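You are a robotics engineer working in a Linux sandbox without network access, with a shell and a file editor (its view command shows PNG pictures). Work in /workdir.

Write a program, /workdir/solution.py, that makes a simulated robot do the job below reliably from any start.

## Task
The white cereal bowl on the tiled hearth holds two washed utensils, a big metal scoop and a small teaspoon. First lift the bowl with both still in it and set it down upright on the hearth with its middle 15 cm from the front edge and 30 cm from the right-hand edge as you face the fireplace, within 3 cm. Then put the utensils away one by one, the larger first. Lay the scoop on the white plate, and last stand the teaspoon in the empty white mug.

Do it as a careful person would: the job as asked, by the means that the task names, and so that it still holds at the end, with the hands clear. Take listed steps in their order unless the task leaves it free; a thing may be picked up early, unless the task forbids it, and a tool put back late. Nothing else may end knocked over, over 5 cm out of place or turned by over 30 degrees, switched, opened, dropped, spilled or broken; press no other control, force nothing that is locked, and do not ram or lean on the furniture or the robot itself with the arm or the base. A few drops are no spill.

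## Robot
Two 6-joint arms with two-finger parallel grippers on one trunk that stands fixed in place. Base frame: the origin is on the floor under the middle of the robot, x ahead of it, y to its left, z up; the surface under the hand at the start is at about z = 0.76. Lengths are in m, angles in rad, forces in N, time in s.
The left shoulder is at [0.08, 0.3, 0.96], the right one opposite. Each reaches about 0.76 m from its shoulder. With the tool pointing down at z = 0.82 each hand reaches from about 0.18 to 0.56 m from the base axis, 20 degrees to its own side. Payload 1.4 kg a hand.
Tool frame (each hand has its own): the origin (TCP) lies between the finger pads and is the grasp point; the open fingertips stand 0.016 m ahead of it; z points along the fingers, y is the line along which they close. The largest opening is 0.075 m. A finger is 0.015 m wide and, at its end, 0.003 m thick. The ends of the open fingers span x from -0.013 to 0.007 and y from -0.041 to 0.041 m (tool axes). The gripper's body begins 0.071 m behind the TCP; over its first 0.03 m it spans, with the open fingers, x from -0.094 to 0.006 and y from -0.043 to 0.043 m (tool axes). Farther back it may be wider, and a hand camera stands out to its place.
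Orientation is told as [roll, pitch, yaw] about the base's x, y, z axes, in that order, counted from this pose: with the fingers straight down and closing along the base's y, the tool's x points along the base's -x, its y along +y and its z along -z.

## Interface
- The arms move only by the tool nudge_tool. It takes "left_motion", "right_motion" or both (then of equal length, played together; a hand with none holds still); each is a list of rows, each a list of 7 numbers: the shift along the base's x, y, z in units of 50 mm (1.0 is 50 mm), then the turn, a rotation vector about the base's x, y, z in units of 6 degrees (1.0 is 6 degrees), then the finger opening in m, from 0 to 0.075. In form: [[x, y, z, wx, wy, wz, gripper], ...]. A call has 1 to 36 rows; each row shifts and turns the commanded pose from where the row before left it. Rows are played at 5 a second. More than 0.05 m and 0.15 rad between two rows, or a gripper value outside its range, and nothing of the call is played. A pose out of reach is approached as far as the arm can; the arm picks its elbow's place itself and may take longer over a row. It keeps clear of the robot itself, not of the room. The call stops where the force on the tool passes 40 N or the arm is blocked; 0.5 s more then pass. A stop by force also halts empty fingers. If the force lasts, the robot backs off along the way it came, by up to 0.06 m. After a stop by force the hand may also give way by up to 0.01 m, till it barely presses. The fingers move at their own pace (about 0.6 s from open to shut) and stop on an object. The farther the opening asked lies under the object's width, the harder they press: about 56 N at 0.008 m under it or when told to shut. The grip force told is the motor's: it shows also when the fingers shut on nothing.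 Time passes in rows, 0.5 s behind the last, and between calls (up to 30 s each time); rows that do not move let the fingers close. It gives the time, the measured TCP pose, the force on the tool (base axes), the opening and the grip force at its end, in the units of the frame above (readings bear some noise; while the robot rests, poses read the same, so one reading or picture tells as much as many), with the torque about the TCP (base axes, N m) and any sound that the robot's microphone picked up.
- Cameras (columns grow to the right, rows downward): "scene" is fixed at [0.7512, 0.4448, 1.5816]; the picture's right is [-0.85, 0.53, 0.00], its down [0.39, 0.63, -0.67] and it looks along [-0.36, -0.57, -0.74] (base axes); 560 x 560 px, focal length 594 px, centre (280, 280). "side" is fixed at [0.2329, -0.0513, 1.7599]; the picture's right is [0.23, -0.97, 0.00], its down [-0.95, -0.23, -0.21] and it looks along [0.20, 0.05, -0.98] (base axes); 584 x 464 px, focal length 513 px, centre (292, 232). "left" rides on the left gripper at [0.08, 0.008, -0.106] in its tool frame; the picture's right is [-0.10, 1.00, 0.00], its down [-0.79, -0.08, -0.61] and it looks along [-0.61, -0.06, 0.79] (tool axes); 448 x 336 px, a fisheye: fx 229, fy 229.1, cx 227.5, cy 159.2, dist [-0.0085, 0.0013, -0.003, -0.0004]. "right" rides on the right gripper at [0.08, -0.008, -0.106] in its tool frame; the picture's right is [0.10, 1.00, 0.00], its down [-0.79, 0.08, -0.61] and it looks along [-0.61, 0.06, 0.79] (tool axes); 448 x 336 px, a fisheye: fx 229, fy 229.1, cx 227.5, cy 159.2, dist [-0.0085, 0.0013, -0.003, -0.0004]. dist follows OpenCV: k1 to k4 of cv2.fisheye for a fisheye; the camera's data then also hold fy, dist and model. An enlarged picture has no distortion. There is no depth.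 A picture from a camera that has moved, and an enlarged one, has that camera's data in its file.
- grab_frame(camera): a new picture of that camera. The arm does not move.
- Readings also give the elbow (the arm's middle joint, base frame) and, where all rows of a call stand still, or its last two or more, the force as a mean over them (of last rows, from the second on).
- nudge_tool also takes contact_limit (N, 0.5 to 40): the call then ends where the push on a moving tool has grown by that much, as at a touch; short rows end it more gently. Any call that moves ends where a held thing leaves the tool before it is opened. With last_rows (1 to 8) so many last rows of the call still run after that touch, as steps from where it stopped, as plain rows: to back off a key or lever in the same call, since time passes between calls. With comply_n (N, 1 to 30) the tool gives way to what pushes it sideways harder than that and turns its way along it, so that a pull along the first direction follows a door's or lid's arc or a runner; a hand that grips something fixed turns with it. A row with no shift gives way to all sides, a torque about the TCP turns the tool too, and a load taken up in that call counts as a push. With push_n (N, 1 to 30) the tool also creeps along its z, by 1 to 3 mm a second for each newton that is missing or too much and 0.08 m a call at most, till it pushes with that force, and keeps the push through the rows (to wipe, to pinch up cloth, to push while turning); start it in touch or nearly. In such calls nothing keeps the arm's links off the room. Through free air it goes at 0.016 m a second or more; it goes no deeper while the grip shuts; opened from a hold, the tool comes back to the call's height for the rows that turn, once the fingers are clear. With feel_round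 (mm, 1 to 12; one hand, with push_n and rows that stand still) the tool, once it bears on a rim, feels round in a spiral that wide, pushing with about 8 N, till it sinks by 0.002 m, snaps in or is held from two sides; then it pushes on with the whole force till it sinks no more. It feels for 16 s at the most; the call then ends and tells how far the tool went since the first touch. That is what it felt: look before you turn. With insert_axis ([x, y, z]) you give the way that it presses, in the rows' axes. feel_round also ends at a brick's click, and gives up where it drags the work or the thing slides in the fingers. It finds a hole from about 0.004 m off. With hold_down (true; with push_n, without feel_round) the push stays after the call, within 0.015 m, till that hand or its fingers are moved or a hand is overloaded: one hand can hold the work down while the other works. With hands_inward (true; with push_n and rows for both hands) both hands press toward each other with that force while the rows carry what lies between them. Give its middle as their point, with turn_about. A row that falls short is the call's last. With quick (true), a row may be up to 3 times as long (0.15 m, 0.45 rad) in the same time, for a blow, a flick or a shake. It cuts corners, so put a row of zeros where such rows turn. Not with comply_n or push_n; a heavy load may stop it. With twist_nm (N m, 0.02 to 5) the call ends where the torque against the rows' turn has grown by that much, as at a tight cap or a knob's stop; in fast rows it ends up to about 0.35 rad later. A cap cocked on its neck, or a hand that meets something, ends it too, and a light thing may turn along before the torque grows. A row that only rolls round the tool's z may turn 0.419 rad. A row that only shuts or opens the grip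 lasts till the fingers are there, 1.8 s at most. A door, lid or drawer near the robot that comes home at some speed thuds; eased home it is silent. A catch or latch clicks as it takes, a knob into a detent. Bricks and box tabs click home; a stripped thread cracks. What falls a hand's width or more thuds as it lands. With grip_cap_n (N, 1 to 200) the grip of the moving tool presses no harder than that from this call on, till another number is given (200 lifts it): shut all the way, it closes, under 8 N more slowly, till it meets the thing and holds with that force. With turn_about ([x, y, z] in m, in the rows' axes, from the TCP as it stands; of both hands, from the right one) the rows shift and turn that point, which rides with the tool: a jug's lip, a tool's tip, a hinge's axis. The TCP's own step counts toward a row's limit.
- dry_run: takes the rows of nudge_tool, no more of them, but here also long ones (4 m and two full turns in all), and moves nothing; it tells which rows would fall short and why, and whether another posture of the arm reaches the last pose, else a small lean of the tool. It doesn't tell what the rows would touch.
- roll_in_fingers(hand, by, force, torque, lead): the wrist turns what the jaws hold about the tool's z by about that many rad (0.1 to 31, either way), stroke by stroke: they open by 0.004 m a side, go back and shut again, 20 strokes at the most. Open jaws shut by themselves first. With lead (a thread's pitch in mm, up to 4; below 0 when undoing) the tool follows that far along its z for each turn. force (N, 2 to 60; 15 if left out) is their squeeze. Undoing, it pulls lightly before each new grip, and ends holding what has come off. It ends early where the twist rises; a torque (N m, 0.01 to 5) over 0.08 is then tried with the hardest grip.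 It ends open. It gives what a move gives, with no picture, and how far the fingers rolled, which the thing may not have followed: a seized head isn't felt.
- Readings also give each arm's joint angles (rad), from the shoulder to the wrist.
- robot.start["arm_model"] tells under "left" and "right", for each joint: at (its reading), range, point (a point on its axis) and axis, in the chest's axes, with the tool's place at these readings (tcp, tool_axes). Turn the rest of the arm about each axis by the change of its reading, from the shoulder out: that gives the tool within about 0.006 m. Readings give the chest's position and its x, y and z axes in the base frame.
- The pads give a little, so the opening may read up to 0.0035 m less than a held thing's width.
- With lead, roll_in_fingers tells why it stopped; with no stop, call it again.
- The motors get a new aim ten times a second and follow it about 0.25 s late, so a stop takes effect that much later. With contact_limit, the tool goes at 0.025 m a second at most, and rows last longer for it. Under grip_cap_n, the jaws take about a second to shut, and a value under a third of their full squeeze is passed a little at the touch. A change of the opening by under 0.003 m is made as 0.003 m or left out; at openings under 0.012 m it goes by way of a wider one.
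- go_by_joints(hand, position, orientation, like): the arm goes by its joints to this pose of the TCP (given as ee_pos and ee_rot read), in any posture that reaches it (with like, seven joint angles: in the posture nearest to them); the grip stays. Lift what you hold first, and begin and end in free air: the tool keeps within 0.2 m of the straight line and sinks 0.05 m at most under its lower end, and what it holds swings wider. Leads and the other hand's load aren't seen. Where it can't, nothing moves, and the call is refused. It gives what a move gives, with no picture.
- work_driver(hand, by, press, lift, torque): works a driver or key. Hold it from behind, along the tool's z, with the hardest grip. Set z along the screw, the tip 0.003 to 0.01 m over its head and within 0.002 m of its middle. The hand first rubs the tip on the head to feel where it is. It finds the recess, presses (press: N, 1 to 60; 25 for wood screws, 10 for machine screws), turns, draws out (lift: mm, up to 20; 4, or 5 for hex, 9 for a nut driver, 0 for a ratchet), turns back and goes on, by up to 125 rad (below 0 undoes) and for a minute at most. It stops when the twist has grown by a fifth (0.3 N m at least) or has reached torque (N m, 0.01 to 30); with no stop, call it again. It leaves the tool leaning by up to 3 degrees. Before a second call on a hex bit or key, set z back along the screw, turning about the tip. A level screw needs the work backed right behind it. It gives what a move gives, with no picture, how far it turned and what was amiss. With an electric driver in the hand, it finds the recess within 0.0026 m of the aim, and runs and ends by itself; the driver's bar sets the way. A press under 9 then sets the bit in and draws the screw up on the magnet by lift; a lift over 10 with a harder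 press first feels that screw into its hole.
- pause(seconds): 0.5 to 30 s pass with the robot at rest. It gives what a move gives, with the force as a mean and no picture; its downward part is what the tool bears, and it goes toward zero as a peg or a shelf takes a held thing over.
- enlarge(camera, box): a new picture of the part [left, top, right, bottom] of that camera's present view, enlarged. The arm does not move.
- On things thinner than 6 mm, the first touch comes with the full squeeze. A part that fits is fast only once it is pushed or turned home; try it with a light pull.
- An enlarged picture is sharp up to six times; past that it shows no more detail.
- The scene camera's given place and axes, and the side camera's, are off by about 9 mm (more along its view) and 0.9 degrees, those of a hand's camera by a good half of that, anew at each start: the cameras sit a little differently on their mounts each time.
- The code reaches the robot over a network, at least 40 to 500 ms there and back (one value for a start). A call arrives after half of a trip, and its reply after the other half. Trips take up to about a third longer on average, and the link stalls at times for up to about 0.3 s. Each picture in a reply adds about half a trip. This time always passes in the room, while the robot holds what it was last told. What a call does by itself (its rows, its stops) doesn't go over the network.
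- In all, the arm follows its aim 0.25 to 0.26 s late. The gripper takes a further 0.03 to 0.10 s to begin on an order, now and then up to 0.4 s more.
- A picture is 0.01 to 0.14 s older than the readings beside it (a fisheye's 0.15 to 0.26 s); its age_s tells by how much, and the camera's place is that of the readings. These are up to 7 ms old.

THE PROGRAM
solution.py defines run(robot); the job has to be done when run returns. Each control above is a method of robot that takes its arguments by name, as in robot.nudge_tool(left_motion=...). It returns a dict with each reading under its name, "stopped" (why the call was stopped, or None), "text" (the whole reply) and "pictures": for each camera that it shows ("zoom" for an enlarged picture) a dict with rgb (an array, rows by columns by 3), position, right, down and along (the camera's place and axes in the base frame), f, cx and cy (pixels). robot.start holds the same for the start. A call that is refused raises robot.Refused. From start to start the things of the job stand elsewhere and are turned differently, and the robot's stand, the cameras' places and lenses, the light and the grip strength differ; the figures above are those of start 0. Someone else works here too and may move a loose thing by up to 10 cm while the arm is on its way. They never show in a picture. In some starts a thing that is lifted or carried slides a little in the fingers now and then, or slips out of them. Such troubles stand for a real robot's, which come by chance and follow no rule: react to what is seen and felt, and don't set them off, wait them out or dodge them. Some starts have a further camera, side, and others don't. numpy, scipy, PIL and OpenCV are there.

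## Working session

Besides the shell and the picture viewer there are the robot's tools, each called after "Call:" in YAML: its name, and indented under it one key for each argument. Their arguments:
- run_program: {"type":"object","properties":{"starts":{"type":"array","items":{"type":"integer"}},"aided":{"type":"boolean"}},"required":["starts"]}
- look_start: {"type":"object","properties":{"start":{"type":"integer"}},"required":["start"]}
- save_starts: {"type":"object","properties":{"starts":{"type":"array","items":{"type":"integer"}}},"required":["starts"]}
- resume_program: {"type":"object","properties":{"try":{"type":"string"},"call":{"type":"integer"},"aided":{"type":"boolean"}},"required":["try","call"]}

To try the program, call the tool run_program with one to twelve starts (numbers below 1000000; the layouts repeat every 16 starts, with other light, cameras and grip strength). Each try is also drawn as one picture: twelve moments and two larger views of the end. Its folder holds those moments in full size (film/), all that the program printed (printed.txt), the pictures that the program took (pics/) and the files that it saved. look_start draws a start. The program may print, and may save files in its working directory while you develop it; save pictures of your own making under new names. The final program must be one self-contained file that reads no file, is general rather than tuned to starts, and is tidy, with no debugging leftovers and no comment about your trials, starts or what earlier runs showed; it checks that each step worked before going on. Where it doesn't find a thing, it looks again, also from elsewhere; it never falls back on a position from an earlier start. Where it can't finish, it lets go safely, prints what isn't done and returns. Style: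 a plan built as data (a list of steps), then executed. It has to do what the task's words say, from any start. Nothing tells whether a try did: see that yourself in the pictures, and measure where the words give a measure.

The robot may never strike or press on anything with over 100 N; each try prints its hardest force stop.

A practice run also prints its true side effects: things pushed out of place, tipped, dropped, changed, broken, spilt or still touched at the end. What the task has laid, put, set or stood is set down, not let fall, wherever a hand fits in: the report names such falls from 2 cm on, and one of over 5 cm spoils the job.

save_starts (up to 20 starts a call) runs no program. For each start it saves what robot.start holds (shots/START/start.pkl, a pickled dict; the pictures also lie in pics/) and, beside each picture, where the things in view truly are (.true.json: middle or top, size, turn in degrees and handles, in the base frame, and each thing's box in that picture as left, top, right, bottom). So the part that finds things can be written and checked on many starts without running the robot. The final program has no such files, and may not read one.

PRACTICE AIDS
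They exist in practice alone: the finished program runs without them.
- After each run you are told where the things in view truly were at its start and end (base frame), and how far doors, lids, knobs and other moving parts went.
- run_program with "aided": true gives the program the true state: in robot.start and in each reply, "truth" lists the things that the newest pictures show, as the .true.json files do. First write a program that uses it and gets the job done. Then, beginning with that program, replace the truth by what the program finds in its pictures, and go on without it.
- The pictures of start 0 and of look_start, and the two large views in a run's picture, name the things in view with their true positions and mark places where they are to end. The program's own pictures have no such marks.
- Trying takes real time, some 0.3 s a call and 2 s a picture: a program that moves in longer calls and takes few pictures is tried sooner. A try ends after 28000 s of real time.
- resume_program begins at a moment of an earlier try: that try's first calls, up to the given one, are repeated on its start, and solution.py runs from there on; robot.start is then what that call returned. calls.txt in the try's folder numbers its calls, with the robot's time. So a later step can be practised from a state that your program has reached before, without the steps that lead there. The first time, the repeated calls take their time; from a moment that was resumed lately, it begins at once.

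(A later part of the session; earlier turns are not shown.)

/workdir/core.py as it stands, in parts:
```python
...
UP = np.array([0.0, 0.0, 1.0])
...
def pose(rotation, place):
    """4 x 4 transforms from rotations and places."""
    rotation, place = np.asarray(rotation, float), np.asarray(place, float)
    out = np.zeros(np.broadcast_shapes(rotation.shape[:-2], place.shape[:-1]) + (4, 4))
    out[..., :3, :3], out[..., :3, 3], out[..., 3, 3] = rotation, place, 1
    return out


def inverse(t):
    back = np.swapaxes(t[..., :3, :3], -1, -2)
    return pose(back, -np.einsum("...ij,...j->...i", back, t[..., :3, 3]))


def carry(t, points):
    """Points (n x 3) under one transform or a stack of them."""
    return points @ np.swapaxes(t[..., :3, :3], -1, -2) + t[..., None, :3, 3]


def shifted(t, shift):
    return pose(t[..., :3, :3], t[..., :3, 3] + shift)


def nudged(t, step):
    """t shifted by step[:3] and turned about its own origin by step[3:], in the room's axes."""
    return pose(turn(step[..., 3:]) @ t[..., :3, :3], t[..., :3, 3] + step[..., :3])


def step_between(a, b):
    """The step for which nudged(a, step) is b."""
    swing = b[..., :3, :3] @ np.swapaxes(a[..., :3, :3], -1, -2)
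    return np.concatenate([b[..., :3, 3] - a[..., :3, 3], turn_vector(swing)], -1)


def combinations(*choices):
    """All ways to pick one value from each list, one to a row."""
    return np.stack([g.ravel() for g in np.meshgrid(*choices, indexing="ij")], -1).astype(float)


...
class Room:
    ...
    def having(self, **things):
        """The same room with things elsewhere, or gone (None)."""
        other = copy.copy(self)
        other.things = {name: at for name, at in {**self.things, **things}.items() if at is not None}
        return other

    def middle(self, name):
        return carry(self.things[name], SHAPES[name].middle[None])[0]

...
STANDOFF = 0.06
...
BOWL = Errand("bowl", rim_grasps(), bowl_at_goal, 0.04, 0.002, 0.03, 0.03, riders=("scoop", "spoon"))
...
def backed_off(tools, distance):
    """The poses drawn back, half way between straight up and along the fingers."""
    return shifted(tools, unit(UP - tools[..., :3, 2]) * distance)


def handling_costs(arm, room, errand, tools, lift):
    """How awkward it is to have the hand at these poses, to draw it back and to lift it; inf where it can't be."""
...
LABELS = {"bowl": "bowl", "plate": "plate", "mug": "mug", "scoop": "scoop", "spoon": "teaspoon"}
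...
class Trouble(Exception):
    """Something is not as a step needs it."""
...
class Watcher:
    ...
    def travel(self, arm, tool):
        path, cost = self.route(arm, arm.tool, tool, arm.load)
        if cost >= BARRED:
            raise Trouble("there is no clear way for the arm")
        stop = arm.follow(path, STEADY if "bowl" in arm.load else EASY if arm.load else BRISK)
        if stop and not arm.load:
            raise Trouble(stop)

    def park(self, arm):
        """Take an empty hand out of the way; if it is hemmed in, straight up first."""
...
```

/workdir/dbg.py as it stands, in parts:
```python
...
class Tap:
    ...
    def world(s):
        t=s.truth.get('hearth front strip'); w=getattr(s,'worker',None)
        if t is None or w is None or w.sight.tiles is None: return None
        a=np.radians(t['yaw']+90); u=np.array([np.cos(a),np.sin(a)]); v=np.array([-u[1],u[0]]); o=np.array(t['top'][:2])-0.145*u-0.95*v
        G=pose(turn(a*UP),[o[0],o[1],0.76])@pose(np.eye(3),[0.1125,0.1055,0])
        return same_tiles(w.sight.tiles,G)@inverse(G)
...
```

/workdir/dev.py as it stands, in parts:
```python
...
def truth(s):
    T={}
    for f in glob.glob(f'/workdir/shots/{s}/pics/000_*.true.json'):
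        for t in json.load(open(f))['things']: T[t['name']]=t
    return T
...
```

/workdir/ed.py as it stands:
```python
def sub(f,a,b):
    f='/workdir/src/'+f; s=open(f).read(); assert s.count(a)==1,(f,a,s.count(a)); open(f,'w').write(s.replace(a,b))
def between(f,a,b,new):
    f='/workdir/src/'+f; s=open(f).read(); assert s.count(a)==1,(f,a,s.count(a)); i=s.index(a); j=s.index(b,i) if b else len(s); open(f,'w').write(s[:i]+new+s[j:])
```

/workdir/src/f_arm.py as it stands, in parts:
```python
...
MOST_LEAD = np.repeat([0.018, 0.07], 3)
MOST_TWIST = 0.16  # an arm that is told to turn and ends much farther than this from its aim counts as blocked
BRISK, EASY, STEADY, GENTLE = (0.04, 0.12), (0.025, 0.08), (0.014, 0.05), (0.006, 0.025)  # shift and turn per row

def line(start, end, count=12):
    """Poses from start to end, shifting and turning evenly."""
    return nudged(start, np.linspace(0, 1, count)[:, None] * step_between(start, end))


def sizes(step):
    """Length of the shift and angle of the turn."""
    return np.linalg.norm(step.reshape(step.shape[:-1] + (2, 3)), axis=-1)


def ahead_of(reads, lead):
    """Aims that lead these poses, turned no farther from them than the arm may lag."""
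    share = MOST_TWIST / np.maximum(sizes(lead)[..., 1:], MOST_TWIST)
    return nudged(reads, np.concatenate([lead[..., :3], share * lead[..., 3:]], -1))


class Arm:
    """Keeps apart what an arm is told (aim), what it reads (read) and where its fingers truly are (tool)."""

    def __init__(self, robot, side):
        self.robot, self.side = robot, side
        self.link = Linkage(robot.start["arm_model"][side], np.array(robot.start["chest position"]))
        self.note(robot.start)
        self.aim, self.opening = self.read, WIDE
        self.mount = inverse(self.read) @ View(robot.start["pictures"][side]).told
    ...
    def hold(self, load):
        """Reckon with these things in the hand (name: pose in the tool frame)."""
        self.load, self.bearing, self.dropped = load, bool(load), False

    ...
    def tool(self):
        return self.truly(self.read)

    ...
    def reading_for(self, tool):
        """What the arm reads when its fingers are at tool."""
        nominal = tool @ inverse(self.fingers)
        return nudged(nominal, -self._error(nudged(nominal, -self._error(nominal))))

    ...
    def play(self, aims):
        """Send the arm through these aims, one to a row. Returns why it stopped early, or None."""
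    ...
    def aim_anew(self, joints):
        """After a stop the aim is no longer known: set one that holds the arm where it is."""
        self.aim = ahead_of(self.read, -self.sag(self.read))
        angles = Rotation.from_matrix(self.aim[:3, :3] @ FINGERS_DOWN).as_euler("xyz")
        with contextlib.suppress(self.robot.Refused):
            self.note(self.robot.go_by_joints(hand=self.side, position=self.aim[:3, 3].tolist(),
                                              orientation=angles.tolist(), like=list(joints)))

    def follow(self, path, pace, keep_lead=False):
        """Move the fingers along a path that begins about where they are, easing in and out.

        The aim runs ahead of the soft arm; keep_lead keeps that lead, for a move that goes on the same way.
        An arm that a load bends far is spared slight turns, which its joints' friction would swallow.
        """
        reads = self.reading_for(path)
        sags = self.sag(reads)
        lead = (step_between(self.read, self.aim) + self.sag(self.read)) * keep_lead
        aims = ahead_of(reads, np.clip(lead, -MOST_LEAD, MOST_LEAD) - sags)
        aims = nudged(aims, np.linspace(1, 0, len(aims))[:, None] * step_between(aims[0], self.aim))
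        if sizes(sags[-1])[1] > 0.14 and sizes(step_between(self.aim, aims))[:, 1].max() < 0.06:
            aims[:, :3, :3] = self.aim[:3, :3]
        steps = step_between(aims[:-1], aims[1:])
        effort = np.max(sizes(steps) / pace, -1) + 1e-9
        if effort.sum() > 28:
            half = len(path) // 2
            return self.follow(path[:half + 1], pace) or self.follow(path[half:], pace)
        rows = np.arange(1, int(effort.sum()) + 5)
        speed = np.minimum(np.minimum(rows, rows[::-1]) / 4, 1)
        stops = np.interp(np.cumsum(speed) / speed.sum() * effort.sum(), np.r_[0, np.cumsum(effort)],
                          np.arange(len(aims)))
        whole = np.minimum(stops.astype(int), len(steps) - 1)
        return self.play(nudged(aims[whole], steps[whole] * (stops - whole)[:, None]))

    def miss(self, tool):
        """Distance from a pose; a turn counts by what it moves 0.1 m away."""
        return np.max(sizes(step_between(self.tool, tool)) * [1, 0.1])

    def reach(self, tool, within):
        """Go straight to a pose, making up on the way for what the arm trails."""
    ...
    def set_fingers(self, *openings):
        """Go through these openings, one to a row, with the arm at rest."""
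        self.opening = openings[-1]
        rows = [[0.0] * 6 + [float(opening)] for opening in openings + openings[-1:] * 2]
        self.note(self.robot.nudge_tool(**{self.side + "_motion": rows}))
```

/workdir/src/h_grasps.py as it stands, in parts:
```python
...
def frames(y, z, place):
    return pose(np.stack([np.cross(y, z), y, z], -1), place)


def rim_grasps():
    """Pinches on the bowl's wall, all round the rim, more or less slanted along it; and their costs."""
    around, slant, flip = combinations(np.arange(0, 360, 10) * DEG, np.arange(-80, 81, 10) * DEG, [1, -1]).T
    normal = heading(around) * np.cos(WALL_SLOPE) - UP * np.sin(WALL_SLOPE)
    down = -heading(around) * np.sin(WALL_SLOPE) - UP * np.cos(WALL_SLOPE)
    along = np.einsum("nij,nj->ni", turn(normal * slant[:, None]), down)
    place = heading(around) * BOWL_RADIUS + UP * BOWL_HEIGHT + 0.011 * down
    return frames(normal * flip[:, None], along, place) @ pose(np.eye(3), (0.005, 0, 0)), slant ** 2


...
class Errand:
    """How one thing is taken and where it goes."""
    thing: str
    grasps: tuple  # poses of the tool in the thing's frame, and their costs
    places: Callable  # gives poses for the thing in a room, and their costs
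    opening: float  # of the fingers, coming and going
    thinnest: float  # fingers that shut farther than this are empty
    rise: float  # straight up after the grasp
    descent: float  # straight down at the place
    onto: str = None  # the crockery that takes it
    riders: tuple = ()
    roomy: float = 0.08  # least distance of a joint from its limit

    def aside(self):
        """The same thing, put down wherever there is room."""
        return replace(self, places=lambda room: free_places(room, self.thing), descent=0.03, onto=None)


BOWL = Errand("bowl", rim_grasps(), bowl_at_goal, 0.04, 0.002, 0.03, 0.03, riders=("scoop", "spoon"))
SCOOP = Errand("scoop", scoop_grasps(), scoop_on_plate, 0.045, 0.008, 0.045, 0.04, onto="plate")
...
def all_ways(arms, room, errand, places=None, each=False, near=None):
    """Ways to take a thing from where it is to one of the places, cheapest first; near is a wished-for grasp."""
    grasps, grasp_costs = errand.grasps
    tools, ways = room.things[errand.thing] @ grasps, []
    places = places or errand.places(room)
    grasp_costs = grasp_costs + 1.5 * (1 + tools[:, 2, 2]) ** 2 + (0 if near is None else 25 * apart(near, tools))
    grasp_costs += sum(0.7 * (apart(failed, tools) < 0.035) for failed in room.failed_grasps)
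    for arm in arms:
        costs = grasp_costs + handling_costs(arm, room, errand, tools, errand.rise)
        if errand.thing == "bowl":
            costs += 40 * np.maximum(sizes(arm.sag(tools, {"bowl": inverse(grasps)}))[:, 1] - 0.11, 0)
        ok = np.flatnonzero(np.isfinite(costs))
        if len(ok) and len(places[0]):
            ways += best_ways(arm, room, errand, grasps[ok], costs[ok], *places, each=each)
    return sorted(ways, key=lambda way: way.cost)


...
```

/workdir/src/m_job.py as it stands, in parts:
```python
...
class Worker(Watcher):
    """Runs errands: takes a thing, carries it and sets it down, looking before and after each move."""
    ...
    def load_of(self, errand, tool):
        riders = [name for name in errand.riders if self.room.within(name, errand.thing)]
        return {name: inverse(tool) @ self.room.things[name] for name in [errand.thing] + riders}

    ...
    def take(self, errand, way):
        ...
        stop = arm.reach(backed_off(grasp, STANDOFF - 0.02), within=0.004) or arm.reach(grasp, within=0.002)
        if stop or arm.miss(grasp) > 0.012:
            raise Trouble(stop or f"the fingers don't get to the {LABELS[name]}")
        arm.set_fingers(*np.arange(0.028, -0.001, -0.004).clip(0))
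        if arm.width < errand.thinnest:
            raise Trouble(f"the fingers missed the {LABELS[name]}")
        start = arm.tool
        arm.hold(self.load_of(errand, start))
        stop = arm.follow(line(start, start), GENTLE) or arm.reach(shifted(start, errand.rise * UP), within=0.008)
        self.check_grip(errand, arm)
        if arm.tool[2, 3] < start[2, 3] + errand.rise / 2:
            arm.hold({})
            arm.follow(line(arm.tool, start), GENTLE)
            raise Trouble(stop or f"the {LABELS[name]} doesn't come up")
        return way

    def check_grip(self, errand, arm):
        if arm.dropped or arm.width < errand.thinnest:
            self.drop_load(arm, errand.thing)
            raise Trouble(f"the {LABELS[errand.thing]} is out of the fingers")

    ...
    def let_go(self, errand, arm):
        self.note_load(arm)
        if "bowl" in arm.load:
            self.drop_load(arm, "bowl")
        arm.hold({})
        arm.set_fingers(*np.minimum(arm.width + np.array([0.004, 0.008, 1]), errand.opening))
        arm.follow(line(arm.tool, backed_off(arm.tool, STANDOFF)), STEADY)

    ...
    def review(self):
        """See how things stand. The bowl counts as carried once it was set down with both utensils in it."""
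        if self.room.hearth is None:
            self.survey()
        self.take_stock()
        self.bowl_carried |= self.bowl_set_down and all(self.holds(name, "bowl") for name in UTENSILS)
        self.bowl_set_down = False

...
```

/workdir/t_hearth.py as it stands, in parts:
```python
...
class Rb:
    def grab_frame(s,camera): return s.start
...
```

Call:
resume_program:
  try: "017_start6"
  call: 34
  aided: true

```text
start 6: the program ran to its end; ended at 327 s after 156 calls; force stops 0; side effects: snack bowl is still touched; picture: runs/024_start6/film.png
truly, at the start (base frame, m): cereal bowl middle [0.71, -0.03, 0.794], turned -90.0 degrees; hearth front strip top [0.495, 0.35, 0.76], turned -90.0 degrees; popcorn scoop middle [0.734, -0.033, 0.841], turned -78.0 degrees; side plate middle [0.556, 0.211, 0.77], turned 151.0 degrees; teaspoon middle [0.71, -0.031, 0.824], turned -90.0 degrees; mug middle [0.451, -0.147, 0.807], turned 177.0 degrees; tumbler middle [0.71, -0.35, 0.806], turned -90.0 degrees; salt shaker middle [0.69, -0.17, 0.804], turned -90.0 degrees
truly, at the end (base frame, m): cereal bowl middle [0.707, -0.029, 0.796], turned -89.0 degrees; hearth front strip top [0.495, 0.35, 0.76], turned -90.0 degrees; popcorn scoop middle [0.725, -0.053, 0.842], turned -79.0 degrees; side plate middle [0.556, 0.211, 0.77], turned 151.0 degrees; teaspoon middle [0.7, -0.021, 0.816], turned -83.0 degrees; mug middle [0.451, -0.147, 0.807], turned 177.0 degrees; salt shaker middle [0.69, -0.17, 0.804], turned -90.0 degrees; tumbler middle [0.71, -0.35, 0.806], turned -90.0 degrees; orange drink can middle [0.961, 0.232, 0.825], turned -108.0 degrees; coaster middle [1.055, -0.29, 0.763], turned -90.0 degrees; orange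 can ring pull middle [0.964, 0.231, 0.888], turned to -0.0 degrees (shut 0.0, open 100.0)
truly, parts that move: orange can ring pull turns from 0 (shut) to 100 (open) degrees: -0 at the start, -0 to -0 on the way, -0 at the end
```

```bash
cd /workdir && sort runs/024_start6/exp.txt | cut -c1-170
```

```text
GO 0.03 0.02 dt0.8 None moved 0.006 lag [0.073 0.192] 0.0104
GO 0.03 0.02 dt0.8 None moved 0.011 lag [0.069 0.19 ] 0.0104
GO 0.03 0.02 dt0.9 None moved 0.004 lag [0.074 0.192] 0.0104
GO 0.03 0.04 dt0.8 None moved 0.006 lag [0.072 0.191] 0.0104
GO 0.03 0.04 dt0.9 None moved 0.002 lag [0.077 0.197] 0.0104
GO 0.03 0.04 dt0.9 None moved 0.003 lag [0.074 0.193] 0.0104
GO 0.03 0.04 dt0.9 None moved 0.006 lag [0.073 0.195] 0.0104
GO 0.045 0.02 dt0.8 None moved 0.017 lag [0.077 0.196] 0.0104
GO 0.045 0.02 dt0.9 None moved 0.016 lag [0.078 0.204] 0.0104
GO 0.045 0.02 dt0.9 None moved 0.016 lag [0.079 0.202] 0.0104
GO 0.045 0.04 dt0.8 None moved 0.013 lag [0.081 0.211] 0.0104
GO 0.045 0.04 dt0.9 None moved 0.012 lag [0.081 0.214] 0.0104
None 1 dt1.1 in row 1 (right hand): the arm was blocked lag0 [0.068 0.181] moved -0.007 [0.009 0.039] lag [0.083 0.223] F [-0.5, -0.5, -1.0] 0.0104
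None 1 dt1.1 in row 1 (right hand): the arm was blocked lag0 [0.071 0.187] moved -0.009 [0.015 0.066] lag [0.091 0.256] F [0.1, 0.2, -0.1] 0.0104
None 1 dt1.1 in row 1 (right hand): the arm was blocked lag0 [0.072 0.194] moved -0.008 [0.014 0.061] lag [0.091 0.262] F [-2.2, -0.6, -0.4] 0.0104
None 1 dt1.2 in row 1 (right hand): the arm was blocked lag0 [0.064 0.175] moved -0.008 [0.01  0.034] lag [0.08  0.216] F [0.7, 0.5, 0.1] 0.0104
ONE D0.03 R0.02 1 dt0.6  lag0 [0.07  0.184] moved 0.004 [0.004 0.002] lag [0.073 0.191] F [-3.5, -0.9, -7.2] 0.0104
ONE D0.03 R0.02 1 dt0.7  lag0 [0.071 0.187] moved 0.004 [0.004 0.003] lag [0.075 0.192] F [16.3, 6.8, -7.2] 0.0104
ONE D0.03 R0.02 1 dt1.1 in row 1 (right hand): the arm was blocked lag0 [0.066 0.179] moved -0.007 [0.012 0.057] lag [0.083 0.24 ] F [-1.9, -0.6, -0.1] 0.0104
ONE D0.03 R0.02 1 dt1.1 in row 1 (right hand): the arm was blocked lag0 [0.066 0.182] moved -0.007 [0.01  0.043] lag [0.082 0.23 ] F [5.5, 2.2, -2.1] 0.0104
ONE D0.03 R0.04 1 dt0.6  lag0 [0.07  0.182] moved 0.005 [0.005 0.005] lag [0.072 0.188] F [16.1, 6.9, -7.7] 0.0104
ONE D0.03 R0.04 1 dt0.7  lag0 [0.069 0.181] moved 0.01 [0.01  0.012] lag [0.067 0.179] F [15.6, 7.0, -7.2] 0.0104
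ONE D0.03 R0.04 1 dt0.8  lag0 [0.07  0.178] moved 0.009 [0.009 0.009] lag [0.068 0.18 ] F [6.0, 3.6, -6.9] 0.0104
ONE D0.045 R0.02 1 dt1.2 in row 1 (right hand): the arm was blocked lag0 [0.075 0.193] moved -0.012 [0.018 0.08 ] lag [0.098 0.277] F [-0.7, 1.4, -1.0] 0.0104
OVER D0.03 R0.02 13 dt0.6  lag0 [0.049 0.153] moved 0.013 [0.013 0.007] lag [0.055 0.159] F [7.4, 3.2, -4.2] 0.0104
OVER D0.03 R0.02 13 dt0.6  lag0 [0.051 0.163] moved 0.013 [0.013 0.006] lag [0.056 0.168] F [-12.2, -5.7, -4.5] 0.0104
OVER D0.03 R0.02 13 dt0.7  lag0 [0.051 0.16 ] moved 0.018 [0.018 0.004] lag [0.052 0.157] F [5.7, 2.5, -3.2] 0.0104
OVER D0.03 R0.04 13 dt0.6  lag0 [0.051 0.15 ] moved 0.023 [0.023 0.009] lag [0.048 0.148] F [-14.6, -4.9, -4.1] 0.0104
OVER D0.03 R0.04 13 dt0.6  lag0 [0.052 0.156] moved 0.022 [0.022 0.005] lag [0.049 0.152] F [-6.4, -1.8, -6.0] 0.0104
OVER D0.03 R0.04 13 dt0.7  lag0 [0.05  0.158] moved 0.023 [0.023 0.011] lag [0.047 0.147] F [-8.0, -4.0, -2.8] 0.0104
OVER D0.03 R0.04 13 dt0.7  lag0 [0.051 0.154] moved 0.022 [0.022 0.001] lag [0.05  0.153] F [-15.5, -5.9, -3.8] 0.0104
OVER D0.03 R0.04 13 dt0.7  lag0 [0.051 0.159] moved 0.023 [0.023 0.014] lag [0.047 0.145] F [-9.8, -3.6, -2.3] 0.0104
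OVER D0.045 R0.02 13 dt0.7  lag0 [0.05  0.157] moved 0.031 [0.031 0.009] lag [0.053 0.161] F [-2.3, -0.9, -3.4] 0.0104
OVER D0.045 R0.04 13 dt0.6  lag0 [0.049 0.157] moved 0.035 [0.035 0.009] lag [0.049 0.152] F [-4.0, -1.5, -4.1] 0.0104
OVER D0.045 R0.04 13 dt0.6  lag0 [0.052 0.164] moved 0.036 [0.036 0.009] lag [0.05  0.156] F [-17.1, -7.3, -4.3] 0.0104
OVER D0.045 R0.04 13 dt0.7  lag0 [0.051 0.16 ] moved 0.037 [0.037 0.014] lag [0.047 0.146] F [-16.6, -6.3, -5.7] 0.0104
```

```bash
cd /workdir && python - <<'EOF'
from ed import *
f='f_arm.py'
sub(f,'''MOST_TWIST = 0.16  # an arm that is told to turn and ends much farther than this from its aim counts as blocked
''','''FRICTION = 0.012  # how far the joints' friction lets the hand trail
''')
between(f,'def ahead_of(','class Arm:','''def paced(aims, pace):
    """One pose for each row along these aims, easing in and out."""
    steps = step_between(aims[:-1], aims[1:])
    effort = np.r_[0, np.cumsum(np.max(sizes(steps) / pace, -1) + 1e-9)]
    rows = np.arange(1, int(effort[-1]) + 5)
    speed = np.minimum(np.minimum(rows, rows[::-1]) / 4, 1)
    stops = np.interp(np.cumsum(speed) / speed.sum() * effort[-1], effort, np.arange(len(aims)))
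    whole = np.minimum(stops.astype(int), len(steps) - 1)
    return nudged(aims[whole], steps[whole] * (stops - whole)[:, None])


''')
sub(f,"self.aim = ahead_of(self.read, -self.sag(self.read))","self.aim = nudged(self.read, -self.sag(self.read))")
between(f,"        An arm that a load bends far is spared","    def miss(",'''        """
        reads = self.reading_for(path[1:])
        lead = np.clip(step_between(self.read, self.aim) + self.sag(self.read), -MOST_LEAD, MOST_LEAD) * keep_lead
        rows = paced(np.r_[[self.aim], nudged(reads, lead - self.sag(reads))], pace)
        if len(rows) <= 36:
            return self.play(rows)
        half = len(path) // 2
        return self.follow(path[:half + 1], pace) or self.follow(path[half:], pace)

    def lift(self, height):
        """Take up a load's weight and raise it. Returns why it stopped early, or None.

        An arm that rests far under its aim counts as blocked, so the aim eases back as far as friction allows.
        """
        goal, over = self.reading_for(shifted(self.tool, height * UP)), FRICTION
        for _ in range(3):
            sag = self.sag(goal)
            top = shifted(nudged(goal, -sag), over * UP)
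            rest = nudged(top, np.r_[-2 * FRICTION * UP, 0.2 * sag[3:]])
            rows = paced(np.array([self.aim, nudged(self.read, -sag), top]), GENTLE)
            stop = self.play(np.r_[rows[-31:], [top], line(top, rest, 4)])
            short = goal[2, 3] - self.read[2, 3]
            if stop or short < 0.008:
                break
            over += short
        return stop

''')
f='m_job.py'
sub(f,"stop = arm.follow(line(start, start), GENTLE) or arm.reach(shifted(start, errand.rise * UP), within=0.008)","stop = arm.lift(errand.rise)")
EOF
cat > exp_grasp.py <<'EOF'
def _exp(robot):
    w=Worker(robot); w.review(); f=open('exp.txt','w')
    around, slant, flip = combinations(np.arange(0, 360, 10), np.arange(-80, 81, 10), [1, -1]).T
    G=BOWL.grasps[0]; rng=np.random.default_rng(0)
    xz=np.round(G[:,2,0],2)
    for rep in range(2):
      for want in (0.32,0.16,0.0,-0.16,-0.32,0.47,-0.6):
        for deeper in (0,0.006) if rep==0 else (-0.005,):
            idx=np.flatnonzero(np.abs(xz-want)<0.03)
            tools=shifted(w.room.things['bowl']@G[idx],-deeper*UP)
            opts=[(c,a,t) for a in w.arms.values() for c,t in zip(handling_costs(a,w.room,BOWL,tools,0.03),tools) if np.isfinite(c)]
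            if not opts: print(want,deeper,'none',file=f,flush=True); continue
            c,arm,grasp=min(opts,key=lambda o:o[0])
            for a in w.arms.values():
                if a is not arm: w.park(a)
            arm.opening=BOWL.opening
            w.travel(arm,backed_off(grasp,STANDOFF))
            arm.reach(backed_off(grasp, STANDOFF - 0.02), within=0.004); arm.reach(grasp, within=0.002)
            miss=step_between(grasp,arm.tool)[:3]*1000
            arm.set_fingers(*np.arange(0.028, -0.001, -0.004).clip(0)); ws=[arm.width]; gf=robot.last[arm.side+'_gripper_force']
            start=arm.tool; arm.hold(w.load_of(BOWL,start)); stop=arm.lift(0.03); ws.append(arm.width); up=arm.tool[2,3]-start[2,3]
            r=robot.grab_frame(camera='scene'); bz=robot.truth['cereal bowl']['centre'][2]-0.794
            if not arm.dropped:
                arm.reach(shifted(start,0.002*UP),0.003); ws.append(arm.width); arm.bearing=False; arm.follow(line(arm.tool,start),GENTLE)
            w.let_go(BOWL,arm)
            print(arm.side,'xz',want,'deeper',deeper,'miss',miss.round(0),'grip',gf,'w',np.round(np.array(ws)*1000,1),'up%.3f bowl%.3f'%(up,bz),stop,file=f,flush=True)
            r=robot.grab_frame(camera='scene'); W=robot.world()
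            c=carry(W,np.array([robot.truth['cereal bowl']['centre']]))[0]; d=c-w.room.middle('bowl'); d[2]=0
            w.room=w.room.having(**{k:shifted(w.room.things[k],d) for k in ('bowl','scoop','spoon') if k in w.room.things})
_run=_exp
EOF
cat dbg.py exp_grasp.py > /tmp/x.py && python build.py /tmp/x.py
```

```text
(no output)
```

Call:
run_program:
  starts: [6]
  aided: true

```text
start 6: the program ran to its end; ended at 110 s after 42 calls; force stops 0; side effects: none; picture: runs/025_start6/film.png
truly, at the start (base frame, m): cereal bowl middle [0.71, -0.03, 0.794], turned -90.0 degrees; hearth front strip top [0.495, 0.35, 0.76], turned -90.0 degrees; popcorn scoop middle [0.734, -0.033, 0.841], turned -78.0 degrees; side plate middle [0.556, 0.211, 0.77], turned 151.0 degrees; teaspoon middle [0.71, -0.031, 0.824], turned -90.0 degrees; mug middle [0.451, -0.147, 0.807], turned 177.0 degrees; tumbler middle [0.71, -0.35, 0.806], turned -90.0 degrees; salt shaker middle [0.69, -0.17, 0.804], turned -90.0 degrees
truly, at the end (base frame, m): cereal bowl middle [0.714, -0.025, 0.794], turned -88.0 degrees; hearth front strip top [0.495, 0.35, 0.76], turned -90.0 degrees; popcorn scoop middle [0.743, -0.028, 0.841], turned -75.0 degrees; side plate middle [0.556, 0.211, 0.77], turned 151.0 degrees; teaspoon middle [0.714, -0.026, 0.825], turned -86.0 degrees; mug middle [0.451, -0.147, 0.807], turned 177.0 degrees; salt shaker middle [0.69, -0.17, 0.804], turned -90.0 degrees; tumbler middle [0.71, -0.35, 0.806], turned -90.0 degrees; orange drink can middle [0.961, 0.232, 0.825], turned -108.0 degrees
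truly, parts that move: orange can ring pull turns from 0 (shut) to 100 (open) degrees: -0 at the start, -0 to -0 on the way, -0 at the end
```

```bash
cd /workdir && cat runs/025_start6/exp.txt | cut -c1-170
```

```text
0.32 0 none
0.32 0.006 none
0.16 0 none
0.16 0.006 none
0.0 0 none
0.0 0.006 none
-0.16 0 none
-0.16 0.006 none
-0.32 0 none
-0.32 0.006 none
0.47 0 none
0.47 0.006 none
-0.6 0 none
right xz -0.6 deeper 0.006 miss [ 5.  1. 15.] grip 52.4 w [3.2 3.2 3.2] up0.033 bowl0.030 None
0.32 -0.005 none
0.16 -0.005 none
0.0 -0.005 none
-0.16 -0.005 none
-0.32 -0.005 none
0.47 -0.005 none
-0.6 -0.005 none
```

Call:
run_program:
  starts: [0,7]
  aided: true

```text
start 0: the program ran to its end; ended at 778 s after 345 calls; force stops 0; side effects: none; picture: runs/026_start0/film.png
truly, at the start (base frame, m): cereal bowl middle [0.66, -0.076, 0.794], turned -90.0 degrees; hearth front strip top [0.445, 0.4, 0.76], turned -90.0 degrees; popcorn scoop middle [0.684, -0.079, 0.841], turned -78.0 degrees; side plate middle [0.493, 0.152, 0.77], turned -157.0 degrees; teaspoon middle [0.66, -0.077, 0.824], turned -90.0 degrees; mug middle [0.404, -0.06, 0.807], turned -5.0 degrees; salt shaker middle [0.64, -0.216, 0.804], turned -90.0 degrees; tumbler middle [0.66, -0.3, 0.806], turned -90.0 degrees; popcorn bowl middle [0.765, 0.537, 0.825], turned -90.0 degrees
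truly, at the end (base frame, m): cereal bowl middle [0.651, -0.071, 0.794], turned -79.0 degrees; hearth front strip top [0.445, 0.4, 0.76], turned -90.0 degrees; popcorn scoop middle [0.667, -0.111, 0.838], turned -65.0 degrees; side plate middle [0.493, 0.152, 0.77], turned -157.0 degrees; teaspoon middle [0.618, -0.072, 0.808], turned -26.0 degrees; mug middle [0.404, -0.06, 0.807], turned -5.0 degrees; salt shaker middle [0.64, -0.216, 0.804], turned -90.0 degrees; tumbler middle [0.66, -0.3, 0.806], turned -90.0 degrees
truly, parts that move: orange can ring pull turns from 0 (shut) to 100 (open) degrees: -0 at the start, -0 to -0 on the way, -0 at the end

start 7: the program ran to its end; ended at 549 s after 213 calls; force stops 0; side effects: none; picture: runs/026_start7/film.png
truly, at the start (base frame, m): cereal bowl middle [0.66, -0.082, 0.794], turned -90.0 degrees; hearth front strip top [0.445, 0.4, 0.76], turned -90.0 degrees; popcorn scoop middle [0.685, -0.085, 0.841], turned -77.0 degrees; side plate middle [0.419, 0.161, 0.77], turned 47.0 degrees; teaspoon middle [0.66, -0.083, 0.824], turned -90.0 degrees; mug middle [0.489, -0.095, 0.807], turned 97.0 degrees; salt shaker middle [0.64, -0.222, 0.804], turned -90.0 degrees; tumbler middle [0.66, -0.3, 0.806], turned -90.0 degrees; popcorn bowl middle [0.765, 0.537, 0.825], turned -90.0 degrees
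truly, at the end (base frame, m): cereal bowl middle [0.685, -0.069, 0.794], turned -138.0 degrees; hearth front strip top [0.445, 0.4, 0.76], turned -90.0 degrees; popcorn scoop middle [0.691, -0.105, 0.839], turned -105.0 degrees; side plate middle [0.419, 0.161, 0.77], turned 47.0 degrees; teaspoon middle [0.693, -0.044, 0.806], turned -94.0 degrees; mug middle [0.489, -0.095, 0.807], turned 97.0 degrees; salt shaker middle [0.64, -0.222, 0.804], turned -90.0 degrees; tumbler middle [0.66, -0.3, 0.806], turned -90.0 degrees; coaster middle [1.005, -0.24, 0.763], turned -90.0 degrees
truly, parts that move: orange can ring pull turns from 0 (shut) to 100 (open) degrees: -0 at the start, -0 to -0 on the way, -0 at the end
```

```bash
cd /workdir && cat runs/026_start0/exp.txt runs/026_start7/exp.txt | cut -c1-170
```

```text
right xz 0.32 deeper 0 miss [-0.  0. -2.] grip 55.6 w [14.9 14.9 14.9] up0.028 bowl0.026 None
right xz 0.32 deeper 0.006 miss [ 0. -1.  0.] grip 56.2 w [17.2 16.8 16.8] up0.029 bowl0.026 None
right xz 0.16 deeper 0 miss [0. 0. 0.] grip 50.7 w [14.2 14.2 14.2] up0.031 bowl0.030 None
right xz 0.16 deeper 0.006 miss [ 2.  0. -1.] grip 38.7 w [14.9 14.5 14.5] up0.029 bowl0.029 None
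right xz 0.0 deeper 0 miss [-1.  1.  2.] grip 56.3 w [11.9 11.6 11.6] up0.031 bowl0.031 None
right xz 0.0 deeper 0.006 miss [-1.  0. -4.] grip 56.1 w [13.2 13.2 13.2] up0.031 bowl0.028 None
right xz -0.16 deeper 0 miss [-1. -1. -5.] grip 56.2 w [11.2 11.2 11.2] up0.031 bowl0.030 None
right xz -0.16 deeper 0.006 miss [-1. -0. -4.] grip 34.1 w [13.2 12.9 12.9] up0.030 bowl0.027 None
right xz -0.32 deeper 0 miss [ 1.  0. -0.] grip 51.6 w [11.9 11.6 11.6] up0.031 bowl0.030 None
right xz -0.32 deeper 0.006 miss [-1. -2. -4.] grip 52.0 w [11.9 11.9 11.9] up0.030 bowl0.028 None
right xz 0.47 deeper 0 miss [3. 1. 1.] grip 52.8 w [8.6 8.3 8.3] up0.031 bowl0.026 None
0.47 0.006 none
right xz -0.6 deeper 0 miss [-0.  1. -0.] grip 49.9 w [11.2 11.2 11.2] up0.030 bowl0.032 None
right xz -0.6 deeper 0.006 miss [-1. -0. -1.] grip 34.1 w [12.5 12.5 12.5] up0.031 bowl0.029 None
right xz 0.32 deeper -0.005 miss [-1. -1. -3.] grip 56.1 w [9.6 9.6 9.6] up0.032 bowl0.037 None
right xz 0.16 deeper -0.005 miss [-0.  0. -2.] grip 43.4 w [10.6 10.6 10.6] up0.032 bowl0.037 None
right xz 0.0 deeper -0.005 miss [-1. -1. -4.] grip 55.9 w [12.5 12.2 12.2] up0.032 bowl0.032 None
right xz -0.16 deeper -0.005 miss [-1. -0. -4.] grip 56.1 w [10.9 10.9 10.9] up0.030 bowl0.030 None
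right xz -0.32 deeper -0.005 miss [-0. -0. -3.] grip 55.7 w [11.2 11.2 11.2] up0.031 bowl0.031 None
right xz 0.47 deeper -0.005 miss [ 0. -1. -1.] grip 36.2 w [8.6 8.3 7.9] up0.031 bowl0.020 None
right xz -0.6 deeper -0.005 miss [ 5.  3. 11.] grip 55.6 w [4.6 4.6 5. ] up0.031 bowl0.030 None
0.32 0 none
right xz 0.32 deeper 0.006 miss [-0.  1. -2.] grip 50.2 w [16.  15.2 15.2] up0.026 bowl0.018 None
right xz 0.16 deeper 0 miss [-0. -1. -1.] grip 44.4 w [13.3 13.3 13.3] up0.026 bowl0.025 None
right xz 0.16 deeper 0.006 miss [ 0.  0. -2.] grip 54.0 w [14.  12.5 12.5] up0.028 bowl0.019 None
right xz 0.0 deeper 0 miss [ 0.  1. -1.] grip 35.3 w [12.9 12.9 12.5] up0.029 bowl0.028 None
0.0 0.006 none
-0.16 0 none
-0.16 0.006 none
-0.32 0 none
-0.32 0.006 none
right xz 0.47 deeper 0 miss [-0.  1.  1.] grip 2.9 w [9.  7.4 7.4] up0.036 bowl0.032 None
0.47 0.006 none
right xz -0.6 deeper 0 miss [1. 1. 2.] grip 32.6 w [12.1 11.3 11.3] up0.040 bowl0.034 None
right xz -0.6 deeper 0.006 miss [-1.  0. -4.] grip 42.0 w [12.9 12.9 12.9] up0.047 bowl0.043 None
right xz 0.32 deeper -0.005 miss [-1.  1. -0.] grip 48.0 w [14. 14. 14.] up0.042 bowl0.043 None
right xz 0.16 deeper -0.005 miss [-2. -1.  2.] grip 54.1 w [11.3 10.5 10.5] up0.043 bowl0.043 None
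0.0 -0.005 none
-0.16 -0.005 none
-0.32 -0.005 none
right xz 0.47 deeper -0.005 miss [-3.  0.  2.] grip 54.2 w [9.  8.2 8.2] up0.041 bowl0.031 None
right xz -0.6 deeper -0.005 miss [ 1. -1.  1.] grip 53.3 w [11.3 11.3 11.3] up0.044 bowl0.044 None
```

```bash
cd /workdir && python - <<'EOF'
from ed import *
f='h_grasps.py'
sub(f,'''    """Pinches on the bowl's wall, all round the rim, more or less slanted along it; and their costs."""''',
'''    """Pinches on the bowl's wall, all round the rim, more or less slanted along it; and their costs.

    Where the fingers' broad side dips onto the rim, the pads bear badly.
    """''')
sub(f,'''    return frames(normal * flip[:, None], along, place) @ pose(np.eye(3), (0.005, 0, 0)), slant ** 2
''','''    grasps = frames(normal * flip[:, None], along, place) @ pose(np.eye(3), (0.005, 0, 0))
    return grasps, slant ** 2 + 15 * np.maximum(grasps[:, 2, 0], 0)
''')
sub(f,'costs += 40 * np.maximum(sizes(arm.sag(tools, {"bowl": inverse(grasps)}))[:, 1] - 0.11, 0)','costs += 12 * np.maximum(sizes(arm.sag(tools, {"bowl": inverse(grasps)}))[:, 1] - 0.11, 0)')
sub(f,'''    thinnest: float  # fingers that shut farther than this are empty
''','''    thinnest: float  # fingers that shut farther than this have no good hold
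''')
sub(f,'bowl_at_goal, 0.04, 0.002,','bowl_at_goal, 0.04, 0.0065,')
f='m_job.py'
between(f,'''        if arm.tool[2, 3] < start[2, 3] + errand.rise / 2:''','''        return way

    def check_grip''','''        if arm.width < errand.thinnest or arm.tool[2, 3] < start[2, 3] + errand.rise / 2:
            arm.hold({})
            arm.follow(line(arm.tool, start), GENTLE)
            raise Trouble(stop or f"the {LABELS[name]} doesn't come up with the fingers")
''')
sub(f,"if arm.dropped or arm.width < errand.thinnest:","if arm.dropped or arm.width < errand.thinnest / 3:")
EOF
python build.py dbg.py
```

```text
(no output)
```

Call:
run_program:
  starts: [6,1,3,17,9,11]
  aided: true

```text
start 6: the program ran to its end; ended at 284 s after 128 calls; force stops 0; side effects: none; picture: runs/027_start6/film.png
truly, at the start (base frame, m): cereal bowl middle [0.71, -0.03, 0.794], turned -90.0 degrees; hearth front strip top [0.495, 0.35, 0.76], turned -90.0 degrees; popcorn scoop middle [0.734, -0.033, 0.841], turned -78.0 degrees; side plate middle [0.556, 0.211, 0.77], turned 151.0 degrees; teaspoon middle [0.71, -0.031, 0.824], turned -90.0 degrees; mug middle [0.451, -0.147, 0.807], turned 177.0 degrees; tumbler middle [0.71, -0.35, 0.806], turned -90.0 degrees; salt shaker middle [0.69, -0.17, 0.804], turned -90.0 degrees
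truly, at the end (base frame, m): cereal bowl middle [0.501, -0.3, 0.794], turned -29.0 degrees; hearth front strip top [0.495, 0.35, 0.76], turned -90.0 degrees; popcorn scoop middle [0.58, 0.189, 0.789], turned -49.0 degrees; side plate middle [0.556, 0.211, 0.77], turned 151.0 degrees; teaspoon middle [0.484, -0.167, 0.832], turned 140.0 degrees; mug middle [0.451, -0.147, 0.807], turned 177.0 degrees
truly, parts that move: orange can ring pull turns from 0 (shut) to 100 (open) degrees: -0 at the start, -0 to -0 on the way, -0 at the end
All done.

start 1: the program ran to its end; ended at 291 s after 130 calls; force stops 0; side effects: none; picture: runs/027_start1/film.png
truly, at the start (base frame, m): cereal bowl middle [0.66, 0.088, 0.794], turned -90.0 degrees; hearth front strip top [0.445, 0.4, 0.76], turned -90.0 degrees; popcorn scoop middle [0.683, 0.085, 0.841], turned -79.0 degrees; side plate middle [0.448, 0.282, 0.77], turned 81.0 degrees; teaspoon middle [0.66, 0.087, 0.824], turned -90.0 degrees; mug middle [0.399, 0.035, 0.807], turned 134.0 degrees; tumbler middle [0.66, -0.3, 0.806], turned -90.0 degrees; salt shaker middle [0.64, -0.052, 0.804], turned -90.0 degrees; popcorn bowl middle [0.765, 0.537, 0.825], turned -90.0 degrees
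truly, at the end (base frame, m): cereal bowl middle [0.45, -0.25, 0.794], turned -152.0 degrees; hearth front strip top [0.445, 0.4, 0.76], turned -90.0 degrees; popcorn scoop middle [0.433, 0.262, 0.79], turned -120.0 degrees; side plate middle [0.448, 0.282, 0.77], turned 81.0 degrees; teaspoon middle [0.408, 0.042, 0.83], turned -86.0 degrees; mug middle [0.399, 0.035, 0.807], turned 134.0 degrees
truly, parts that move: orange can ring pull turns from 0 (shut) to 100 (open) degrees: -0 at the start, -0 to -0 on the way, -0 at the end
All done.

start 3: the program ran to its end; ended at 513 s after 232 calls; force stops 0; side effects: none; picture: runs/027_start3/film.png
truly, at the start (base frame, m): cereal bowl middle [0.744, 0.362, 0.794], turned -45.0 degrees; hearth front strip top [0.173, 0.385, 0.76], turned -45.0 degrees; popcorn scoop middle [0.765, 0.378, 0.841], turned -31.0 degrees; side plate middle [0.518, 0.419, 0.77], turned -45.0 degrees; teaspoon middle [0.745, 0.361, 0.824], turned -45.0 degrees; mug middle [0.491, 0.135, 0.807], turned -167.0 degrees; orange can ring pull middle [0.589, 0.633, 0.888], turned to -0.0 degrees (shut 0.0, open 100.0); orange drink can middle [0.586, 0.631, 0.825], turned -63.0 degrees; popcorn bowl middle [0.303, 0.709, 0.825], turned -45.0 degrees; salt shaker middle [0.829, 0.249, 0.804], turned -45.0 degrees
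truly, at the end (base frame, m): cereal bowl middle [0.638, -0.073, 0.794], turned 25.0 degrees; hearth front strip top [0.173, 0.385, 0.76], turned -45.0 degrees; popcorn scoop middle [0.532, 0.449, 0.789], turned 70.0 degrees; side plate middle [0.518, 0.419, 0.77], turned -45.0 degrees; teaspoon middle [0.502, 0.195, 0.832], turned 52.0 degrees; mug middle [0.498, 0.209, 0.807], turned -168.0 degrees; popcorn bowl middle [0.303, 0.709, 0.825], turned -45.0 degrees; orange can ring pull middle [0.589, 0.633, 0.888], turned to -0.0 degrees (shut 0.0, open 100.0); orange drink can middle [0.586, 0.631, 0.825], turned -63.0 degrees; cassette slot flap middle [0.619, 0.795, 0.959], turned to -0.0 degrees (shut 0.0, open 90.0)
truly, parts that move: orange can ring pull turns from 0 (shut) to 100 (open) degrees: -0 at the start, -0 to -0 on the way, -0 at the end; sound switch slides from 0 (shut) to 7 (open) mm: 0 at the start, 0 to 0 on the way, 0 at the end; repeat switch slides from 0 (shut) to 7 (open) mm: 0 at the start, 0 to 0 on the way, 0 at the end; key lock switch slides from 0 (shut) to 7 (open) mm: 0 at the start, 0 to 0 on the way, 0 at the end; cassette slot flap turns from 0 (shut) to 90 (open) degrees: -0 at the start, -0 to -0 on the way, -0 at the end; television power button slides from 0 (shut) to 3 (open) mm: -0 at the start, -0 to -0 on the way, -0 at the end; recorder rewind button slides from 0 (shut) to 2 (open) mm: -0 at the start, -0 to -0 on the way, -0 at the end; tracking knob turns from -90 (shut) to 90 (open) degrees: -0 at the start, -0 to -0 on the way, -0 at the end
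Trouble: the teaspoon can't be put down as it is held.
All done.

start 17: the program ran to its end; ended at 1037 s after 224 calls; force stops 0; side effects: snack bowl tipped; cereal bowl was let fall 3 cm into its place; picture: runs/027_start17/film.png
truly, at the start (base frame, m): cereal bowl middle [0.66, 0.088, 0.794], turned -90.0 degrees; hearth front strip top [0.445, 0.4, 0.76], turned -90.0 degrees; popcorn scoop middle [0.683, 0.085, 0.841], turned -79.0 degrees; side plate middle [0.448, 0.282, 0.77], turned 81.0 degrees; teaspoon middle [0.66, 0.087, 0.824], turned -90.0 degrees; mug middle [0.399, 0.035, 0.807], turned 134.0 degrees; tumbler middle [0.66, -0.3, 0.806], turned -90.0 degrees; salt shaker middle [0.64, -0.052, 0.804], turned -90.0 degrees; popcorn bowl middle [0.765, 0.537, 0.825], turned -90.0 degrees
truly, at the end (base frame, m): cereal bowl middle [0.591, 0.068, 0.808], turned -88.0 degrees; hearth front strip top [0.445, 0.4, 0.76], turned -90.0 degrees; popcorn scoop middle [0.683, 0.125, 0.781], turned -85.0 degrees; side plate middle [0.448, 0.282, 0.77], turned 81.0 degrees; teaspoon middle [0.634, 0.124, 0.782], turned -97.0 degrees; mug middle [0.399, 0.035, 0.807], turned 134.0 degrees
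truly, parts that move: orange can ring pull turns from 0 (shut) to 100 (open) degrees: -0 at the start, -0 to -0 on the way, -0 at the end; recorder record button slides from 0 (shut) to 2 (open) mm: -0 at the start, -0 to -0 on the way, -0 at the end; recorder pause button slides from 0 (shut) to 2 (open) mm: -0 at the start, -0 to -0 on the way, -0 at the end; repeat switch slides from 0 (shut) to 7 (open) mm: 0 at the start, 0 to 0 on the way, 0 at the end; key lock switch slides from 0 (shut) to 7 (open) mm: 0 at the start, 0 to 0 on the way, 0 at the end; sound switch slides from 0 (shut) to 7 (open) mm: 0 at the start, 0 to 0 on the way, 0 at the end
Trouble: the bowl is out of the fingers.
Trouble: the scoop is not to be seen.
Trouble: the scoop is not to be seen.
Trouble: the scoop is not to be seen.
Trouble: the scoop is not to be seen.
Not done: set the bowl down at its place; lay the scoop on the plate; stand the teaspoon in the mug.

start 9: the program ran to its end; ended at 316 s after 129 calls; force stops 0; side effects: none; picture: runs/027_start9/film.png
truly, at the start (base frame, m): cereal bowl middle [0.718, -0.07, 0.794], turned -90.0 degrees; hearth front strip top [0.395, 0.35, 0.76], turned -90.0 degrees; popcorn scoop middle [0.743, -0.074, 0.841], turned -77.0 degrees; side plate middle [0.524, 0.219, 0.77], turned -9.0 degrees; teaspoon middle [0.718, -0.071, 0.824], turned -90.0 degrees; mug middle [0.401, -0.011, 0.807], turned -65.0 degrees; tumbler middle [0.61, -0.35, 0.806], turned -90.0 degrees; salt shaker middle [0.698, -0.21, 0.804], turned -90.0 degrees; popcorn bowl middle [0.715, 0.487, 0.825], turned -90.0 degrees
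truly, at the end (base frame, m): cereal bowl middle [0.4, -0.294, 0.794], turned -158.0 degrees; hearth front strip top [0.395, 0.35, 0.76], turned -90.0 degrees; popcorn scoop middle [0.5, 0.21, 0.79], turned -150.0 degrees; side plate middle [0.524, 0.219, 0.77], turned -8.0 degrees; teaspoon middle [0.395, 0.026, 0.831], turned -101.0 degrees; mug middle [0.401, -0.011, 0.807], turned -65.0 degrees; tumbler middle [0.61, -0.35, 0.806], turned -90.0 degrees
truly, parts that move: cassette slot flap turns from 0 (shut) to 90 (open) degrees: -0 at the start, -0 to -0 on the way, -0 at the end; selector sixth input button slides from 0 (shut) to 3 (open) mm: -0 at the start, -0 to -0 on the way, -0 at the end; selector fifth input button slides from 0 (shut) to 3 (open) mm: -0 at the start, -0 to -0 on the way, -0 at the end; orange can ring pull turns from 0 (shut) to 100 (open) degrees: -0 at the start, -0 to -0 on the way, -0 at the end; recorder fast forward button slides from 0 (shut) to 2 (open) mm: -0 at the start, -0 to -0 on the way, -0 at the end; recorder counter reset button slides from 0 (shut) to 2 (open) mm: -0 at the start, -0 to -0 on the way, -0 at the end; recorder play button slides from 0 (shut) to 2 (open) mm: -0 at the start, -0 to -0 on the way, -0 at the end; repeat switch slides from 0 (shut) to 7 (open) mm: 0 at the start, 0 to 0 on the way, 0 at the end
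Trouble: the teaspoon can't be put down as it is held.
All done.

start 11: the program ran to its end; ended at 286 s after 128 calls; force stops 0; side effects: none; picture: runs/027_start11/film.png
truly, at the start (base frame, m): cereal bowl middle [0.698, 0.03, 0.794], turned -90.0 degrees; hearth front strip top [0.395, 0.45, 0.76], turned -90.0 degrees; popcorn scoop middle [0.721, 0.027, 0.841], turned -79.0 degrees; side plate middle [0.454, 0.301, 0.77], turned -156.0 degrees; teaspoon middle [0.698, 0.029, 0.824], turned -90.0 degrees; mug middle [0.405, 0.011, 0.807], turned -62.0 degrees; tumbler middle [0.61, -0.25, 0.806], turned -90.0 degrees; salt shaker middle [0.678, -0.11, 0.804], turned -90.0 degrees; popcorn bowl middle [0.715, 0.587, 0.825], turned -90.0 degrees
truly, at the end (base frame, m): cereal bowl middle [0.405, -0.201, 0.794], turned -163.0 degrees; hearth front strip top [0.395, 0.45, 0.76], turned -90.0 degrees; popcorn scoop middle [0.481, 0.288, 0.789], turned -42.0 degrees; side plate middle [0.454, 0.301, 0.77], turned -156.0 degrees; teaspoon middle [0.42, 0.026, 0.832], turned -166.0 degrees; mug middle [0.405, 0.011, 0.807], turned -62.0 degrees
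truly, parts that move: cassette slot flap turns from 0 (shut) to 90 (open) degrees: -0 at the start, -0 to -0 on the way, -0 at the end; orange can ring pull turns from 0 (shut) to 100 (open) degrees: -0 at the start, -0 to -0 on the way, -0 at the end; sound switch slides from 0 (shut) to 7 (open) mm: 0 at the start, 0 to 0 on the way, 0 at the end; repeat switch slides from 0 (shut) to 7 (open) mm: 0 at the start, 0 to 0 on the way, 0 at the end; recorder pause button slides from 0 (shut) to 2 (open) mm: -0 at the start, -0 to -0 on the way, -0 at the end; recorder counter reset button slides from 0 (shut) to 2 (open) mm: -0 at the start, -0 to -0 on the way, -0 at the end; recorder stop button slides from 0 (shut) to 2 (open) mm: -0 at the start, -0 to -0 on the way, -0 at the end; recorder record button slides from 0 (shut) to 2 (open) mm: -0 at the start, -0 to -0 on the way, -0 at the end
All done.
```

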